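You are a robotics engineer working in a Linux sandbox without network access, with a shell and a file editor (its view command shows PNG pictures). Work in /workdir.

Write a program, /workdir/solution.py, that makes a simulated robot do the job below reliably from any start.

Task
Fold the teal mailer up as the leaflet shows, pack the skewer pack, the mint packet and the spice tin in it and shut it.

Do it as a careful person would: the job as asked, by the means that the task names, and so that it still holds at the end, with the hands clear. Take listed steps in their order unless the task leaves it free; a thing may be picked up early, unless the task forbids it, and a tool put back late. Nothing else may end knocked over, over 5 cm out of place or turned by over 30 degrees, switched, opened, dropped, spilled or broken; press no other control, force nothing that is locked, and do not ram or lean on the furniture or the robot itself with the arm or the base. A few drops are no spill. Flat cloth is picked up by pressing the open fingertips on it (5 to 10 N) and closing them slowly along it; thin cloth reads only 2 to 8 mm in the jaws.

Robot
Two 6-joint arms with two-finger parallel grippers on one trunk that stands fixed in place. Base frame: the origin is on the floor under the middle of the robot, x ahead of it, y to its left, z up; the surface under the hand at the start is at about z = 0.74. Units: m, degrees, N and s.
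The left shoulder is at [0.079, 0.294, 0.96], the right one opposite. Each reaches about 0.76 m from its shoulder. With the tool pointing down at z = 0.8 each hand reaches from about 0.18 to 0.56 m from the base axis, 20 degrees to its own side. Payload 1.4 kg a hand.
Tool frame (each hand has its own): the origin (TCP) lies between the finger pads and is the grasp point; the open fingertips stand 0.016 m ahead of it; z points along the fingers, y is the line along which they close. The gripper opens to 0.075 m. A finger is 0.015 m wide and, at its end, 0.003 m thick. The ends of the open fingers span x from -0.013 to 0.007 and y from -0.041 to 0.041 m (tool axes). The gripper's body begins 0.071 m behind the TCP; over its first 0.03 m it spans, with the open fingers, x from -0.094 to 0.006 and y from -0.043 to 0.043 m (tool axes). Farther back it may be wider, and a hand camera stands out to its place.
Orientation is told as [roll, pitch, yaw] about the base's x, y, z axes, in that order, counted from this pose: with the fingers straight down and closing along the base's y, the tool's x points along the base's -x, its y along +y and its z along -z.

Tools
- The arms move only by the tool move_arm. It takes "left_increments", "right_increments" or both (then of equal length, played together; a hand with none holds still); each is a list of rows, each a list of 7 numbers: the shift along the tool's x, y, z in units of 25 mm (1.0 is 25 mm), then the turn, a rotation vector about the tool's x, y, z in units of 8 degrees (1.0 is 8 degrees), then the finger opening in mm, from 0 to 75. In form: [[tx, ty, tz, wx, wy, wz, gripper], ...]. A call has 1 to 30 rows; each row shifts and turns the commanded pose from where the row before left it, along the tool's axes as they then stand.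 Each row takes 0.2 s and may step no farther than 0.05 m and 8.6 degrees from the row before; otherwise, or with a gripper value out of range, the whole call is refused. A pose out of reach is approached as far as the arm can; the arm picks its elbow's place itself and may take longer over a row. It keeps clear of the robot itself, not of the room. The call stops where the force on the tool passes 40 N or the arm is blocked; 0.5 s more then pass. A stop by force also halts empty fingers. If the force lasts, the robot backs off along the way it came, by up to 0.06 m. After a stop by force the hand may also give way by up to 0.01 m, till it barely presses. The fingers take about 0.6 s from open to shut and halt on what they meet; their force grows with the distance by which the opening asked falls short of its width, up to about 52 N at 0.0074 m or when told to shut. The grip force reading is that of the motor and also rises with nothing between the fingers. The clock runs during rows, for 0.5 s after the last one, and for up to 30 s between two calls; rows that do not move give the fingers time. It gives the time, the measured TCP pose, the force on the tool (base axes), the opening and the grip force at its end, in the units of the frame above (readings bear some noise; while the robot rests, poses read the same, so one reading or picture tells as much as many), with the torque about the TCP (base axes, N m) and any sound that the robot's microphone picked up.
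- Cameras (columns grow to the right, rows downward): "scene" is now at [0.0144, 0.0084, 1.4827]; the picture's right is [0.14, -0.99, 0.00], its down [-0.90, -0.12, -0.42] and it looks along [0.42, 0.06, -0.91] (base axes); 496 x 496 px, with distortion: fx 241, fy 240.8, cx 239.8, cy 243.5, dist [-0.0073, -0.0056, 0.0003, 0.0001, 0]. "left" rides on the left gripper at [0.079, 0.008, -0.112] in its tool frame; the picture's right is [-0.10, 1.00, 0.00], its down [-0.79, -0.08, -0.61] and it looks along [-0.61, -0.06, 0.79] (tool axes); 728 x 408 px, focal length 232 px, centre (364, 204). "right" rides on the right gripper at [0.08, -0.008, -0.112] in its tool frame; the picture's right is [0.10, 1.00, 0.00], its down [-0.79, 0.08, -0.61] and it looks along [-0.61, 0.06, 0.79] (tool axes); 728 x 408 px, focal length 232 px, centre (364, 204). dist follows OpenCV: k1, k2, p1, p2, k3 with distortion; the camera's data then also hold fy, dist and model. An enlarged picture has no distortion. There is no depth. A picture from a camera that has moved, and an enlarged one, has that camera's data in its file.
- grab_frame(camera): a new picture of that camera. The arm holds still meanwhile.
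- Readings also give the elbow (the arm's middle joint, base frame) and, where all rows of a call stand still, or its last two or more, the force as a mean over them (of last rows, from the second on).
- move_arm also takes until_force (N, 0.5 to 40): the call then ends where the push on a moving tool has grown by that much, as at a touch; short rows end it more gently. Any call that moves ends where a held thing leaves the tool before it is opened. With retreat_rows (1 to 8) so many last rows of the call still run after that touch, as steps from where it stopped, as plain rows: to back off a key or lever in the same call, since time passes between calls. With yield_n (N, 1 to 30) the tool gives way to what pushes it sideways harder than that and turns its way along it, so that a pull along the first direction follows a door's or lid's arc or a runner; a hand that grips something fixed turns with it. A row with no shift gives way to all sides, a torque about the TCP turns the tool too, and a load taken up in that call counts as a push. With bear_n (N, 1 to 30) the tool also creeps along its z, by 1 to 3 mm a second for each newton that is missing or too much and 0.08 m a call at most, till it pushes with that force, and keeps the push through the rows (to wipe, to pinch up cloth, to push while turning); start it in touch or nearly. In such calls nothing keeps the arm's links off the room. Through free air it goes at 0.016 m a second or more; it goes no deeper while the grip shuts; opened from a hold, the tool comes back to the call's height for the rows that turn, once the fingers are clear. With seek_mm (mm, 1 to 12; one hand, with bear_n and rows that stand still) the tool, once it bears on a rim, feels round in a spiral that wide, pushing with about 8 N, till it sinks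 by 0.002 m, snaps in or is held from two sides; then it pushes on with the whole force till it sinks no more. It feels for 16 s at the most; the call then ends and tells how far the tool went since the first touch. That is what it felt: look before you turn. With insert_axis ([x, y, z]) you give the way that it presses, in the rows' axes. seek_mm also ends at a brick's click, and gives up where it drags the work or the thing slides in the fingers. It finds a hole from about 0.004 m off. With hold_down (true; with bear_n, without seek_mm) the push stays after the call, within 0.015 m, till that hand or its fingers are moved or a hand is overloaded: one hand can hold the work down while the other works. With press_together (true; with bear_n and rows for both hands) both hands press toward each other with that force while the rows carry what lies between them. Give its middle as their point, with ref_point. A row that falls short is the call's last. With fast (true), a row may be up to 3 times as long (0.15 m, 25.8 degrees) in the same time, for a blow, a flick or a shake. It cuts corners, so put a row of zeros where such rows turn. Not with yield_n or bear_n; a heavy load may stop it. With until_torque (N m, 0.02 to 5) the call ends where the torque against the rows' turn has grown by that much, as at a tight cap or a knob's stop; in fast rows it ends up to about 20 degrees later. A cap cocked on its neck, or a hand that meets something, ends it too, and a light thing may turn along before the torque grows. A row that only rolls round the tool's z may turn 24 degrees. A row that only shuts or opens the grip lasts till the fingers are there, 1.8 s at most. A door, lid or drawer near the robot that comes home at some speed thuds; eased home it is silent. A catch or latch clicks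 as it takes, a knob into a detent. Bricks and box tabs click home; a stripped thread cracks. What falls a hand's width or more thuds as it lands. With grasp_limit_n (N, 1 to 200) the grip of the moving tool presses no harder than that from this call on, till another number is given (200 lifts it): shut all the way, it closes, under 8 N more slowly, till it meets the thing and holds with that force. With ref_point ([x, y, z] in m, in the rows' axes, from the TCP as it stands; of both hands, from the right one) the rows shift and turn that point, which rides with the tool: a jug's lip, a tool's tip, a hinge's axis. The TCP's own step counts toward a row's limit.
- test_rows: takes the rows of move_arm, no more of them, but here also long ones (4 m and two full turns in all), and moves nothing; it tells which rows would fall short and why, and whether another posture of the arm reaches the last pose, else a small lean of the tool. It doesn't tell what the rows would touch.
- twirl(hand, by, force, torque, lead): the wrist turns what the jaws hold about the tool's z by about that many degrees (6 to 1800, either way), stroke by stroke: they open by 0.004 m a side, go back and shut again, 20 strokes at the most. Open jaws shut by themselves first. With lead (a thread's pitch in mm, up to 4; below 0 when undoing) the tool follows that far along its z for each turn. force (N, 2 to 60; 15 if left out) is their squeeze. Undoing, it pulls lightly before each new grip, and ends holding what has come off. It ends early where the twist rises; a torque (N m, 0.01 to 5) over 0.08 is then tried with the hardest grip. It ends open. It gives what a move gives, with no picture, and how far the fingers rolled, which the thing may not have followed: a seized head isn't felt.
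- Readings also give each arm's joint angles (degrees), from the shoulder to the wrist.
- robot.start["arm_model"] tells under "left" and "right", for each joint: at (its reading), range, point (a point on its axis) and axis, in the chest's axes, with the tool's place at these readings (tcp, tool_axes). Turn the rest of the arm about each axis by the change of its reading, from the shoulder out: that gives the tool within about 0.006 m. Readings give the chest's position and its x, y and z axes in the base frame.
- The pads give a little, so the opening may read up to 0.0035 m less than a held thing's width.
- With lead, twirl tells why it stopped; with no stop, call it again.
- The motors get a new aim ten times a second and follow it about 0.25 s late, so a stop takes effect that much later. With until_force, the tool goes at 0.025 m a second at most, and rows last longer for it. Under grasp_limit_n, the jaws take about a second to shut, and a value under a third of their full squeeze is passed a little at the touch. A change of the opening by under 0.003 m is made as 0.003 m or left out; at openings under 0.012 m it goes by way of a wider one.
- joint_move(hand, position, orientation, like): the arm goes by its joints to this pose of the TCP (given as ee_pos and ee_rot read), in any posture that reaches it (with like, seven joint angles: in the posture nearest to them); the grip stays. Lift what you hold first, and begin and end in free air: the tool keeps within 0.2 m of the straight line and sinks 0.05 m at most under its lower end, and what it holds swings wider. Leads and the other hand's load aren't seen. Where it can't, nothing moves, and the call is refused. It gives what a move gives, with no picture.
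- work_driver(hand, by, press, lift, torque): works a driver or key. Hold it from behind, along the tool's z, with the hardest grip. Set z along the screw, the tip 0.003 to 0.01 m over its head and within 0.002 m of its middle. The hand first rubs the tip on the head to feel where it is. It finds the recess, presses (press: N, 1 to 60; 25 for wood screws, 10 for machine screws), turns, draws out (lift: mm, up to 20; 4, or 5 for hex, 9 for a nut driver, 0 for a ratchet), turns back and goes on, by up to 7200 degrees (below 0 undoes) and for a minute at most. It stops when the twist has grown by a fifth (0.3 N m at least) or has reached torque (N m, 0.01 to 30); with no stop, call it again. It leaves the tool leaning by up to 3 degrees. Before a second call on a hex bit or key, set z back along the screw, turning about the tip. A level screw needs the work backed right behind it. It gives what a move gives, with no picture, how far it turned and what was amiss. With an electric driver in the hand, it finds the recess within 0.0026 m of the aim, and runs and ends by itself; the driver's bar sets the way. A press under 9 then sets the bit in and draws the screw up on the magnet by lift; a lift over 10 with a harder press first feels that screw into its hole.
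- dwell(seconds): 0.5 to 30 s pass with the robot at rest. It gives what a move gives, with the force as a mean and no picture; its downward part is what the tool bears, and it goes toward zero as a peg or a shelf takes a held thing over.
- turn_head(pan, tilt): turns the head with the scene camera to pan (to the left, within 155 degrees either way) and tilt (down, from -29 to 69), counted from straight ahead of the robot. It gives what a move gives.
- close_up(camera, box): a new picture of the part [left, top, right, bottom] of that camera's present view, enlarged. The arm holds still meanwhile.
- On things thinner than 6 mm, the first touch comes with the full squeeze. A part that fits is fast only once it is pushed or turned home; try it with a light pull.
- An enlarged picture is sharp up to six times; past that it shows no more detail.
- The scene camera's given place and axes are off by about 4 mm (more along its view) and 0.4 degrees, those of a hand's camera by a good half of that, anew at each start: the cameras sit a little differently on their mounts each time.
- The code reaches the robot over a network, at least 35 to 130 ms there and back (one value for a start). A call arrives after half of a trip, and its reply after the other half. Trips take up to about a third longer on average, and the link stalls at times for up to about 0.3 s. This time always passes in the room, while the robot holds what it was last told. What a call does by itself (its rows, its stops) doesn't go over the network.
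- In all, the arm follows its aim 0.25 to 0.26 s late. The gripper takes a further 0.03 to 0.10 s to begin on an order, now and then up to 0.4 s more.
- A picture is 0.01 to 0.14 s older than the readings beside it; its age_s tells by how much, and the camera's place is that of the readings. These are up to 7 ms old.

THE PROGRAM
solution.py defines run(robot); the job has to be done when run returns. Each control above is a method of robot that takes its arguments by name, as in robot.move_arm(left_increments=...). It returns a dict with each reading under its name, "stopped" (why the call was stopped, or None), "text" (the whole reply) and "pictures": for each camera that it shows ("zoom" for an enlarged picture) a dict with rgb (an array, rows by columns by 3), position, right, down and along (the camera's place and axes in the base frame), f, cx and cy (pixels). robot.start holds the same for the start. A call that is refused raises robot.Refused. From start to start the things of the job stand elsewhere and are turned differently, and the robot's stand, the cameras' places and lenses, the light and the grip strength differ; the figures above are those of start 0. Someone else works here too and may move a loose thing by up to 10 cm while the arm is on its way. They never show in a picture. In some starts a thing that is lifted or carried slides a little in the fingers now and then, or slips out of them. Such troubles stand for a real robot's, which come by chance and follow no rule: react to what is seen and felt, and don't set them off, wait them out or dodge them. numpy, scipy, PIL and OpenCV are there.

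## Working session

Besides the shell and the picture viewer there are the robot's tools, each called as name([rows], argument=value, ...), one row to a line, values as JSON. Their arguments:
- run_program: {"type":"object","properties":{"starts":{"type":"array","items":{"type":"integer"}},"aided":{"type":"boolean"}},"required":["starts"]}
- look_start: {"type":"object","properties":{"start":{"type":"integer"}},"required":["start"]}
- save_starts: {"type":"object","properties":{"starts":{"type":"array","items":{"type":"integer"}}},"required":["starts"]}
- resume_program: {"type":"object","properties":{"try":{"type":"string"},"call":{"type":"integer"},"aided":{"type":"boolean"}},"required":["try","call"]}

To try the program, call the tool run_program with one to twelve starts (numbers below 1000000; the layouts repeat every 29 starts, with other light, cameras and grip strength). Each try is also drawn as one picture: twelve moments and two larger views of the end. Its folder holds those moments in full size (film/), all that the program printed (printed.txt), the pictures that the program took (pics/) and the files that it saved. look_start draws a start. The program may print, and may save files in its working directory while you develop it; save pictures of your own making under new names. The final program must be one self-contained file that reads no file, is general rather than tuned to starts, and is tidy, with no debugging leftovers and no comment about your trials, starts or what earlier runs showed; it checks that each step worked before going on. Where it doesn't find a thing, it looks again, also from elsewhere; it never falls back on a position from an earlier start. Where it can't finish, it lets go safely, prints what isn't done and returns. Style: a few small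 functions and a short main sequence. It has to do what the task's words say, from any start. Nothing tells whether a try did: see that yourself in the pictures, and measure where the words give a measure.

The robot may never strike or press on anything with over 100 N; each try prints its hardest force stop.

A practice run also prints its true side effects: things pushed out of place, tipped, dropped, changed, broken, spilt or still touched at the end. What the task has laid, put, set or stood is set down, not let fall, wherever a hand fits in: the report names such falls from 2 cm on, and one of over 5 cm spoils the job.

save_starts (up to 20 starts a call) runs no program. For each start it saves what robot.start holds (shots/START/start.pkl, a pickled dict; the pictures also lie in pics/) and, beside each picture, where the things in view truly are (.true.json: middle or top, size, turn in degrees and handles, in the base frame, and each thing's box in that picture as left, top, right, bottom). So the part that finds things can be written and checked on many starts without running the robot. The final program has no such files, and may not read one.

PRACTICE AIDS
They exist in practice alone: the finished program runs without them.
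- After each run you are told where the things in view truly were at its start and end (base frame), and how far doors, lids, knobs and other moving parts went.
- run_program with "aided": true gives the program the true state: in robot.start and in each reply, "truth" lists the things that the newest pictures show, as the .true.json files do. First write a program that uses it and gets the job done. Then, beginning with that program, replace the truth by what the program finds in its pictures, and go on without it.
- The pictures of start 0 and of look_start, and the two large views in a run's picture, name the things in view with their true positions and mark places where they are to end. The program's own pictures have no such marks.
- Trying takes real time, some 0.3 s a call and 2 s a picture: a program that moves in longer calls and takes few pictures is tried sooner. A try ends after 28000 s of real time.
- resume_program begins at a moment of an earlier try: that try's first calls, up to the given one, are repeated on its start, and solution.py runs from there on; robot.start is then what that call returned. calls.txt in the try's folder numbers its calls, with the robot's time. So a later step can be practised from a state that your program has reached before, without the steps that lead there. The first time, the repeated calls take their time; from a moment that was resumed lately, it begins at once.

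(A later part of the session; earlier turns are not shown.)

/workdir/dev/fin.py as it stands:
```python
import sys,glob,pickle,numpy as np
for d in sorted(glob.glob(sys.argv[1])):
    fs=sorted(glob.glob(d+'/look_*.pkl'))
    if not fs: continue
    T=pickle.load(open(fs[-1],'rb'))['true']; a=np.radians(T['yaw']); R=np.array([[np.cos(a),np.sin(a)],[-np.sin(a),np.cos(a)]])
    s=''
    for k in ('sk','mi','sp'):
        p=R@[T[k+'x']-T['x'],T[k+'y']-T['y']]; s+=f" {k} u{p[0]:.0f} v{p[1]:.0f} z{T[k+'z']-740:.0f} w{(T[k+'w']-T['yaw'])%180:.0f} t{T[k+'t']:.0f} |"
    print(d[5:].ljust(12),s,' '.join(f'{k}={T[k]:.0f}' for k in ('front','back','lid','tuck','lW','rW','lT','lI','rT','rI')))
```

```bash
cd /workdir && cp -r src src_100 && python3 dev/fin.py 'runs/100*' && wc src/*.py && ls runs | tail -20
```

```text
100_start20   sk u8 v4 z11 w82 t0 | mi u1 v3 z27 w100 t0 | sp u2 v3 z43 w100 t0 | front=89 back=91 lid=91 tuck=88 lW=89 rW=92 lT=79 lI=101 rT=93 rI=86
100_start32   sk u-2 v-1 z11 w81 t0 | mi u1 v-3 z27 w99 t0 | sp u-1 v-1 z43 w99 t0 | front=89 back=91 lid=91 tuck=88 lW=89 rW=89 lT=79 lI=100 rT=89 rI=91
100_start33   sk u0 v-1 z11 w82 t0 | mi u7 v-5 z27 w98 t0 | sp u1 v0 z43 w99 t0 | front=89 back=91 lid=91 tuck=88 lW=89 rW=90 lT=90 lI=90 rT=92 rI=87
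100_start36   sk u-1 v-1 z11 w82 t0 | mi u10 v-1 z27 w98 t0 | sp u1 v1 z43 w100 t0 | front=89 back=91 lid=91 tuck=88 lW=89 rW=89 lT=80 lI=100 rT=91 rI=88
100_start42   sk u1 v0 z11 w82 t0 | mi u3 v5 z27 w100 t0 | sp u2 v0 z43 w100 t0 | front=89 back=91 lid=91 tuck=88 lW=89 rW=89 lT=87 lI=93 rT=85 rI=94
100_start43   sk u1 v2 z11 w81 t0 | mi u1 v-3 z27 w101 t0 | sp u-3 v0 z43 w100 t0 | front=89 back=91 lid=91 tuck=88 lW=89 rW=89 lT=81 lI=99 rT=90 rI=89
100_start44   sk u-3 v-4 z11 w81 t0 | mi u-1 v1 z27 w98 t0 | sp u-8 v4 z43 w98 t0 | front=89 back=91 lid=91 tuck=88 lW=89 rW=89 lT=87 lI=92 rT=91 rI=88
100_start55   sk u-1 v-2 z11 w83 t0 | mi u6 v2 z27 w100 t0 | sp u0 v-3 z43 w100 t0 | front=89 back=91 lid=91 tuck=88 lW=89 rW=89 lT=81 lI=99 rT=89 rI=90
  131   495  3673 src/1_geometry.py
  261  1388 12728 src/2_arms.py
  150   847  7217 src/3_mailer.py
  242  1544 13123 src/4_vision.py
  121   629  5626 src/5_job.py
  199  1225  9398 src/6_prepare.py
  349  2251 16336 src/7_fold.py
  246  1393 10786 src/8_pack.py
   75   307  2778 src/9_run.py
 1774 10079 81665 total
098_start8
098_start9
099_start20
099_start29
099_start32
099_start33
099_start35
099_start36
099_start39
099_start40
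099_start42
099_start55
100_start20
100_start32
100_start33
100_start36
100_start42
100_start43
100_start44
100_start55
```

```bash
cd /workdir && cat src/1_geometry.py src/2_arms.py src/3_mailer.py
```

```text
"""Folds the teal mailer, packs the three goods in it and shuts it.

Lengths are in mm, forces in N, angles in degrees (joints and rotation vectors in radians). Poses are 4 x 4 matrices
in the base frame. The mailer's own axes, from the middle of its base: u toward the lid, v to the left, h up.
"""
import re
from contextlib import suppress
from functools import partial
from itertools import product

import cv2
import numpy as np
from scipy.ndimage import binary_fill_holes
from scipy.optimize import least_squares
from scipy.spatial import cKDTree
from scipy.spatial.transform import Rotation

TABLE = 740.0
UP = np.array([0.0, 0.0, 1.0])
NONE = np.zeros(3)
TIP = np.array([0.0, 0.0, 16.0])


class Trouble(Exception):
    """A move or a check has failed."""


def expect(condition, complaint):
    if not condition:
        raise Trouble(complaint)


# ---------------------------------------------------------------- geometry

def sin(degrees):
    return np.sin(np.radians(degrees))


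def cos(degrees):
    return np.cos(np.radians(degrees))


def level(heading):
    return np.array([cos(heading), sin(heading), 0.0])


def bearing(vector):
    return np.degrees(np.arctan2(vector[1], vector[0]))


def wrapped(angle, period=360):
    return (angle + period / 2) % period - period / 2


def turning(vector):
    return cv2.Rodrigues(np.array(vector, float))[0]


def turn_of(axes):
    return Rotation.from_matrix(axes).as_rotvec()


def frame(origin, axes=np.eye(3)):
    pose = np.eye(4)
    pose[:3, :3], pose[:3, 3] = axes, origin
    return pose


def hinged(point, vector):
    """The turn by a rotation vector about a point."""
    axes = turning(vector)
    return frame(point - axes @ point, axes)


def nudge(six):
    return frame(six[:3], turning(six[3:]))


def carry(pose, points):
    return np.asarray(points, float) @ pose[:3, :3].T + pose[:3, 3]


def seen_from(pose, points):
    return (np.asarray(points, float) - pose[:3, 3]) @ pose[:3, :3]


def shifted(pose, by):
    return frame(pose[:3, 3] + by, pose[:3, :3])


def drawn_back(pose, by):
    return shifted(pose, -by * pose[:3, 2])


def step_between(a, b):
    """Shift and rotation vector from pose a to pose b, in a's axes."""
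    return seen_from(a, b[:3, 3]), turn_of(a[:3, :3].T @ b[:3, :3])


def line(a, b, step, turn, least=1):
    """Poses from a (left out) to b, at most step and turn apart."""
    shift, vector = step_between(a, b)
    count = int(np.ceil(max(least, np.linalg.norm(shift) / step, np.degrees(np.linalg.norm(vector)) / turn)))
    return [a @ nudge(np.r_[shift, vector] * i / count) for i in range(1, count + 1)]


def tool(point, along, camera, tip=TIP):
    """The pose with the tool's point `tip` at `point`, the fingers along `along`, the camera's side toward `camera`."""
    z = np.array(along, float) / np.linalg.norm(along)
    x = np.array(camera, float) - z * (z @ camera)
    x /= np.linalg.norm(x)
    axes = np.array([x, np.cross(z, x), z]).T
    return frame(point - axes @ tip, axes)


def finger(offset):
    """The tip of one finger, in the tool's axes, when the hand is open twice the offset."""
    return TIP + [0, offset, 0]


def leaning(heading, tilt, roll):
    """Finger and camera directions of a hand tilted from straight down toward `heading`; at no roll the camera trails."""
    ahead = level(heading)
    trailing = -cos(tilt) * ahead - sin(tilt) * UP
    return sin(tilt) * ahead - cos(tilt) * UP, cos(roll) * trailing + sin(roll) * level(heading + 90)


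def sided(side, heading, tilt, roll):
    """A lean given for the left hand (side 1), mirrored for the right one (side -1)."""
    return side * heading, tilt, side * roll


# ---------------------------------------------------------------- arms

JOINTS = [0, 1, 3, 4, 5, 6]
FRICTION = np.radians([[0.32, 1.0, 0.65, 1.2, 0.9, 0.9], [-0.52, -1.2, -1.15, -1.0, -1.1, -1.2]])  # lag, either way
STIFFNESS = np.array([80e3, 80e3, 80e3, 10e3, 10e3, 10e3])  # N mm a radian
NEUTRAL = np.radians([0, 10, 90, 70, 90, 0])


class Arm:
    """One soft arm. It truly stands off its readings by `errors` (six joint angles and a shift). It is led by its
    joints: the order runs ahead of the aim by the joints' friction and by the give that makes the wanted push.

    A route is a list of (joints, opening, push)."""

    def __init__(self, rig, name):
        self.rig, self.name, self.side = rig, name, 1 if name == 'left' else -1
        model, chest = rig.reply['arm_model'][name], 1000 * np.array(rig.reply['chest position'])
        self.zero, self.limits = np.radians(model['at'])[JOINTS], np.radians(model['range'])[JOINTS].T
        self.pivots = 1000 * np.array(model['point'])[JOINTS] + chest
        self.axes = np.array([axis / np.linalg.norm(axis) for axis in np.array(model['axis'])[JOINTS]])
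        self.tool = frame(1000 * np.array(model['tcp']) + chest, turning(turn_of(np.array(model['tool_axes']).T)))
        self.errors, self.friction, self.width = np.zeros(9), FRICTION.copy(), self.opening
        self.mount, self.fetched = None, None  # the camera's pose on the hand; where the thing in the hand was taken
        self.reset(rig.reply)

    def reset(self, reply):
        axes = Rotation.from_euler('xyz', reply[self.name + '_ee_rot'], degrees=True).as_matrix() * [-1, 1, -1]
        self.order = frame(1000 * np.array(reply[self.name + '_ee_pos']), axes)
        self.aim, self.sent, self.push = self.joints, self.joints, NONE
        self.drift, self.extra = np.zeros(6), np.zeros(6)

    @property
    def joints(self):
        return np.radians(self.rig.reply[self.name + '_joint angles'])[JOINTS]

    @property
    def opening(self):
        return 1000 * self.rig.reply[self.name + '_width']

    @property
    def pose(self):
        return self.truly(self.joints, self.errors)

    @property
    def goal(self):
        return self.truly(self.aim, self.errors)

    def bounds(self, margin):
        """The joints' ranges, which both the readings and the true angles have to keep."""
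        return np.array([np.maximum(self.limits[0], self.limits[0] - self.errors[:6]) + np.radians(margin),
                         np.minimum(self.limits[1], self.limits[1] - self.errors[:6]) - np.radians(margin)])

    def off(self, joints):
        """How far the fingertips are from where these joints would put them."""
        return np.linalg.norm(carry(self.pose, TIP) - carry(self.truly(joints, self.errors), TIP))

    def truly(self, joints, errors):
        return shifted(self.forward(joints + errors[:6])[0], errors[6:])

    def forward(self, joints, point=NONE):
        """The tool's pose, and the Jacobian of one of its points."""
        link, axes, pivots = np.eye(4), [], []
        for axis, pivot, angle in zip(self.axes, self.pivots, joints - self.zero):
            axes.append(link[:3, :3] @ axis)
            pivots.append(carry(link, pivot))
            link = link @ hinged(pivot, axis * angle)
        pose = link @ self.tool
        return pose, np.hstack([np.cross(axes, carry(pose, point) - pivots), axes]).T

    def solve(self, pose, joints, slack=25):
        """Joints that put the fingertips where `pose` has them, with the hand turned at most `slack` off it."""
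        low, high = self.bounds(3)
        joints, weight = np.clip(joints, low, high), np.array([1, 1, 1, 10, 10, 10])
        for damping in np.r_[np.full(25, 0.1), np.geomspace(0.1, 3000, 35)]:
            now, jacobian = self.forward(joints + self.errors[:6], TIP)
            miss = np.r_[carry(pose, TIP) - carry(now, TIP) - self.errors[6:], turn_of(pose[:3, :3] @ now[:3, :3].T)]
            jacobian *= weight[:, None]
            for _ in range(2):
                step = np.linalg.solve(jacobian.T @ jacobian + damping * np.eye(6), jacobian.T @ (miss * weight))
                jacobian[:, ((joints <= low) & (step < 0)) | ((joints >= high) & (step > 0))] = 0
            if np.abs(step).max() < 1e-4:
                break
            joints = np.clip(joints + step * min(1, 0.2 / np.abs(step).max()), low, high)
        expect(np.linalg.norm(miss[:3]) < 1 and np.linalg.norm(miss[3:]) < np.radians(slack), 'a pose is out of reach')
        return joints

    def rows(self, joints, width, push):
        """Take up a new aim; gives the pose to order for it."""
        self.drift = np.clip(self.drift + (joints - self.aim) / np.radians(0.05), -1, 1)
        self.aim, self.width, self.push = joints, width, push
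        lead = np.where(self.drift > 0, self.friction[0], -self.friction[1]) * self.drift
        give = self.forward(joints)[1][:3].T @ push / STIFFNESS
        self.sent = np.clip(joints + lead + give + self.extra, *self.bounds(0.75))
        return self.forward(self.sent)[0]

    def route(self, *poses, width=None, push=NONE, step=40, turn=8):
        last, joints, route = self.goal, self.aim, []
        self.extra = np.zeros(6)
        for pose in poses:
            for between in line(last, pose, step, turn):
                joints = self.solve(between, joints)
                route.append((joints, self.width if width is None else width, push))
            last = pose
        return route

    def swing(self, joints):
        """A route by the joints, for long ways through free air."""
        self.extra = np.zeros(6)
        count = int(np.abs(joints - self.aim).max() / 0.12) + 2
        return [(between, self.width, NONE) for between in np.linspace(self.aim, joints, count)[1:]]

    def stay(self, push=None, width=None, rows=1):
        """A route that only changes the push or the opening."""
        return [(self.aim, self.width if width is None else width, self.push if push is None else push)] * rows

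    def play(self, route):
        self.rig.play({self: route})

    def go(self, *poses, **how):
        self.play(self.route(*poses, **how))

    def reach(self, *poses, step=25, **how):
        """Go, and work off what friction leaves of the way."""
        before = self.joints
        self.go(*poses, step=step, turn=6, **how)
        for correction in range(7):
            short, moved, before = self.aim - self.joints, self.joints - before, self.joints
            for j in np.flatnonzero((np.abs(self.drift) == 1) & (np.maximum(moved * self.drift, short * self.drift) > 0.002)):
                way = int(self.drift[j] < 0)
                self.friction[way, j] = FRICTION[way, j] + np.clip(self.sent[j] - before[j] - FRICTION[way, j], -0.025, 0.025)
            shift, vector = step_between(self.pose, self.goal)
            if np.linalg.norm(shift) < 1.2 + 0.3 * correction and np.linalg.norm(vector) < 0.014 + 0.003 * correction:
                break
            self.drift = np.where(np.abs(short) > 0.0015, np.sign(short), self.drift)
            self.play(self.stay())

    def lean_in(self, gain):
        self.extra = np.clip(self.extra + gain * (self.aim - self.joints), -0.1, 0.1)

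    def insist(self, times=3, gain=0.9, rows=1):
        """Lean harder where a load keeps the hand from its aim."""
        for _ in range(times):
            self.lean_in(gain)
            self.play(self.stay(rows=rows))

    def press(self, pose, force, gap=14):
        """Come down gently on a pose, and bear on it."""
        self.reach(shifted(pose, gap * UP), step=20)
        self.play(self.route(pose, step=4) + [(self.solve(pose, self.aim), self.width, -n * UP) for n in (1, 2, 3, force)])

    def ease(self):
        self.extra = np.zeros(6)
        self.play(self.stay(self.push / 2) + self.stay(NONE))

    def lift(self, height=100):
        self.ease()
        self.go(shifted(self.goal, height * UP))

    def pinch(self, what, push=NONE):
        self.play(self.stay(push, 0, rows=4))
        expect(1 < self.opening < 10, f'the fingers missed the {what}')

    def grip(self, width, limit=200):
        self.width = width
        self.rig.in_place('move_arm', grasp_limit_n=limit, **{self.name + '_increments': [[0] * 6 + [width]] * 3})

    def let_go(self, back=60, width=40):
        self.ease()
        self.play(self.stay(width=width, rows=2))
        self.go(drawn_back(self.goal, back), step=20)

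    def follow(self, keys, aim, steps, burst=30, gain=0):
        """Move through key rows of numbers; aim(*row) gives (pose, opening, push) for any row between them."""
        route, joints, keys = [], self.aim, np.array(keys, float)
        for a, b in zip(keys, keys[1:]):
            for row in np.linspace(a, b, int((np.abs(b - a) / steps).max()) + 2)[1:]:
                pose, width, push = aim(*row)
                joints = self.solve(pose, joints)
                route.append((joints, width, push))
        self.extra = np.zeros(6)
        for i in range(0, len(route), burst):
            self.play(route[i:i + burst])
            self.lean_in(gain)

    def glide(self, keys, aim):
        """Follow the keys in six rows from each to the next."""
        for pair in zip(keys, keys[1:]):
            self.follow(pair, aim, np.abs(np.subtract(*pair)) / 5.5 + 1e-3)


class Rig:
    """Both arms, and the robot's latest reply."""

    def __init__(self, robot):
        self.robot, self.reply, self.clicks = robot, robot.start, 0
        self.left, self.right = self.arms = Arm(self, 'left'), Arm(self, 'right')

    def hands(self, side):
        """The hand of that side, and the other one."""
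        return self.arms[::side]

    def call(self, control, **arguments):
        try:
            reply = getattr(self.robot, control)(**arguments)
        except self.robot.Refused as refusal:
            raise Trouble(f'{control} was refused: {refusal}') from refusal
        self.clicks += str(reply.get('heard')).count('click')
        return reply

    def move(self, control, **arguments):
        self.reply = self.call(control, **arguments)
        return self.reply

    def in_place(self, control, **arguments):
        if self.move(control, **arguments)['stopped']:
            self.relax()

    def wait(self, seconds):
        self.in_place('dwell', seconds=seconds)

    def play(self, routes, patience=3):
        """Play routes of one or both arms together. They go on after a stop that leaves them on their course."""
        def miss(i):
            return max(arm.off(route[min(i, len(route) - 1)][0]) for arm, route in routes.items())

        rows, source = {arm: [] for arm in routes}, []
        for i in range(max(map(len, routes.values()))):
            orders = {arm: arm.rows(*route[min(i, len(route) - 1)]) for arm, route in routes.items()}
            count = max(len(line(arm.order, order, 48, 8.4)) for arm, order in orders.items())
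            source += [i] * count
            for arm, order in orders.items():
                for pose in line(arm.order, order, 48, 8.4, count):
                    shift, vector = step_between(arm.order, pose)
                    rows[arm].append([*(shift / 25).tolist(), *(np.degrees(vector) / 8).tolist(), min(float(arm.width), 75.0)])
                    arm.order = pose
        for first in range(0, len(source), 30):
            reply = self.move('move_arm', **{arm.name + '_increments': rows[arm][first:first + 30] for arm in rows})
            stop = reply['stopped'] or ', '.join(key for key in reply if 'reach' in key)
            if stop:
                self.relax(routes)
                row, played = re.search(r'row (\d+)', stop), source[first:first + 30]
                done = played[min(int(row[1]), len(played)) - 1] if row else min(played[::-1], key=miss)
                rest = {arm: route[done:] or route[-1:] for arm, route in routes.items()}
                jolted = re.search('force|reach', stop) and miss(done) < 25
                expect(patience and (jolted or 'left the tool' in stop), f'the arm stopped: {stop}')
                self.play(rest, patience - 1)
                return

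    def relax(self, stopped=()):
        """Order both arms to where they are; one that only held something down then bears on it again."""
        holding = {arm: arm.stay() for arm in self.arms if arm not in stopped and arm.push.any()}
        for arm in self.arms:
            reply = self.reply
            with suppress(Trouble):
                self.move('joint_move', hand=arm.name, position=reply[arm.name + '_ee_pos'],
                          orientation=reply[arm.name + '_ee_rot'], like=reply[arm.name + '_joint angles'])
            arm.reset(reply)
        if holding:
            self.play(holding)


# ---------------------------------------------------------------- the mailer

CARD = 3.0


class Panel:
    """A stiff part of the blank: its corners (u, v) when flat, and the crease on which it hangs from its parent."""

    def __init__(self, parent, crease, corners):
        self.parent, self.corners = parent, np.array(corners, float)
        self.pivot = np.array([*crease, CARD / 2])
        self.axis = np.cross([*np.sign(self.corners.mean(0) - crease) * (self.pivot[:2] != 0), 0], UP)
        self.rim, self.outward = outline(self.corners)
        normals = np.unique(self.outward.round(6), axis=0)
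        self.sides = np.c_[normals, -(self.corners @ normals.T).max(0)]

    def covers(self, points):
        return (points[:, :2] @ self.sides[:, :2].T + self.sides[:, 2]).max(1) <= 0


def outline(corners, spacing=3.0):
    """Points along a convex polygon, and their outward normals."""
    points, normals = [], []
    for a, b in zip(corners, np.roll(corners, -1, 0)):
        length = np.linalg.norm(b - a)
        count = int(length / spacing) + 1
        normal = np.array([b[1] - a[1], a[0] - b[0]]) / length
        points += list(a + np.outer(np.arange(count) + 0.5, b - a) / count)
        normals += [normal * np.sign(normal @ (a - corners.mean(0)))] * count
    return np.array(points), np.array(normals)


def lay_out_blank():
    def mirrored(half):
        return half + [(u, -v) for u, v in half[::-1]]

    panels = {
        'base': Panel('table', (61.5, 0), mirrored([(-61.5, 103), (61.5, 103)])),
        'front': Panel('base', (-61.5, 0), mirrored([(-131.5, 100), (-61.5, 100)])),
        'back': Panel('base', (61.5, 0), mirrored([(61.5, 100), (131.5, 100)])),
        'lid': Panel('back', (131.5, 0), mirrored([(131.5, 91.5), (252, 91.5)])),
        'tuck': Panel('lid', (252, 0), mirrored([(252, 87.5), (300, 87.5), (310, 83), (316, 76), (318, 67)]))}
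    wing = [(135, 91.5), (138, 103), (142, 112), (149, 122), (160, 135), (175, 146.5), (187, 153.5), (224, 153.5), (247, 91.5)]
    for side in (1, -1):
        for name, parent, corners in (
                ('front ear', 'front', [(-64, 100), (-129.5, 100), (-128, 132), (-113, 157), (-64, 157)]),
                ('back ear', 'back', [(64, 100), (129.5, 100), (128, 132), (113, 157), (64, 157)]),
                ('wing', 'lid', wing),
                ('outer', 'base', [(-63, 103), (-63, 174), (63, 174), (63, 103)]),
                ('top', ('outer', side), [(-59, 174), (-59, 181), (59, 181), (59, 174)]),
                ('inner', ('top', side), [(-58.5, 181), (-56, 249), (56, 249), (58.5, 181)])):
            panels[name, side] = Panel(parent, (0, side * corners[0][1]), [(u, side * v) for u, v in corners])
    for panel in panels.values():
        panel.creased = np.any([other.covers(panel.rim + panel.outward) for other in panels.values()], 0)
    base = panels['base']
    for mirror in product((1, -1), repeat=2):
        rim, outward = outline(np.array([(20, 93.5), (46, 93.5), (46, 99.5), (20, 99.5)]) * mirror)  # a slot
        base.rim, base.outward = np.r_[base.rim, rim], np.r_[base.outward, -outward]
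        base.creased = np.r_[base.creased, np.zeros(len(rim), bool)]
    return panels


PANELS = lay_out_blank()


def both(name, value):
    return {(name, 1): value, (name, -1): value}


class Mailer:
    """Where the mailer stands (x, y, heading of u) and how far each panel is folded."""

    def __init__(self, place, angles=None):
        self.place, self.angles = np.array(place, float), angles or dict.fromkeys(PANELS, 0.0)
        self.frames = {'table': frame([*place[:2], TABLE], turning(np.radians(place[2]) * UP))}

    def bent(self, angles):
        return Mailer(self.place, {**self.angles, **angles})

    def moved(self, place):
        return Mailer(place, self.angles)

    def frame(self, name):
        if name not in self.frames:
            panel = PANELS[name]
            self.frames[name] = self.frame(panel.parent) @ hinged(panel.pivot, np.radians(self.angles[name]) * panel.axis)
        return self.frames[name]

    def point(self, point, name='table'):
        """A point of the flat blank, as the named panel carries it."""
        return carry(self.frame(name), point)

    def way(self, direction, name='table'):
        return self.frame(name)[:3, :3] @ np.array(direction, float)

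    def local(self, point):
        return seen_from(self.frames['table'], point)

    def tool(self, point, along, camera, tip=TIP, name='table'):
        return self.frame(name) @ tool(np.array(point, float), along, camera, tip)

    def hand(self, point, lean, tip=TIP):
        return self.tool(point, *leaning(*lean), tip)

    def pinching(self, name, point, heading, side=-1):
        """The pose with the fingertips on both faces of a panel; `heading` is the fingers' way in the flat blank."""
        return self.tool((*point, CARD / 2), level(heading), level(heading + 90 * side), name=name)

    def behind(self, name, point, lean, gap):
        """The pose with the shut fingertips `gap` off a point of a panel's outer face."""
        axes = self.hand(NONE, lean)[:3, :3]
        thickness = np.abs(self.way(UP, name) @ axes) @ [6, 3, 0]
        return tool(self.point((*point, -gap - thickness), name), axes[:, 2], axes[:, 0])

    def astride(self, side, point, tilt, lean, tip=TIP):
        """The pose with the jaws across a side wall; the fingers `tilt` toward the base and `lean` toward the lid."""
        inward, ahead = np.array([0, -side * sin(tilt), -cos(tilt)]), level(0)
        return self.tool(point, cos(lean) * inward + sin(lean) * ahead, sin(lean) * inward - cos(lean) * ahead, tip)

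    def corners(self, name):
        flat = PANELS[name].corners
        return self.point(np.c_[flat, np.full(len(flat), CARD / 2)], name)

    def first_hit(self, eye, points):
        """How far along the way from the eye to each point the first panel lies (1 at the point)."""
        first = np.full(len(points), np.inf)
        for name, panel in PANELS.items():
            start, ends = seen_from(self.frame(name), eye), seen_from(self.frame(name), points)
            share = (start[2] - CARD / 2) / (start[2] - ends[:, 2] + 1e-9)
            hit = panel.covers(start + share[:, None] * (ends - start)) & (share > 0)
            first[hit] = np.minimum(first, share)[hit]
        return first

    def rims(self, eye, inset=0.0, along=0.0):
        """Points along the panels' rims, on the faces that look toward the eye."""
        points = []
        for name, panel in PANELS.items():
            face = CARD * (seen_from(self.frame(name), eye)[2] > CARD / 2)
            rim = panel.rim + panel.outward @ [[-inset, along], [-along, -inset]]
            points.append(self.point(np.c_[rim, np.full(len(rim), face)], name))
        return np.vstack(points)

    def rims_in_sight(self, eye):
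        """Which rim points show: cut edges that nothing hides, and creases against the table."""
        creased = np.concatenate([panel.creased for panel in PANELS.values()])
        shown = self.first_hit(eye, self.rims(eye, 1.0)) > 0.996
        shown[creased & shown] = np.isinf(self.first_hit(eye, self.rims(eye, -4.0)[creased & shown]))
        return shown
```

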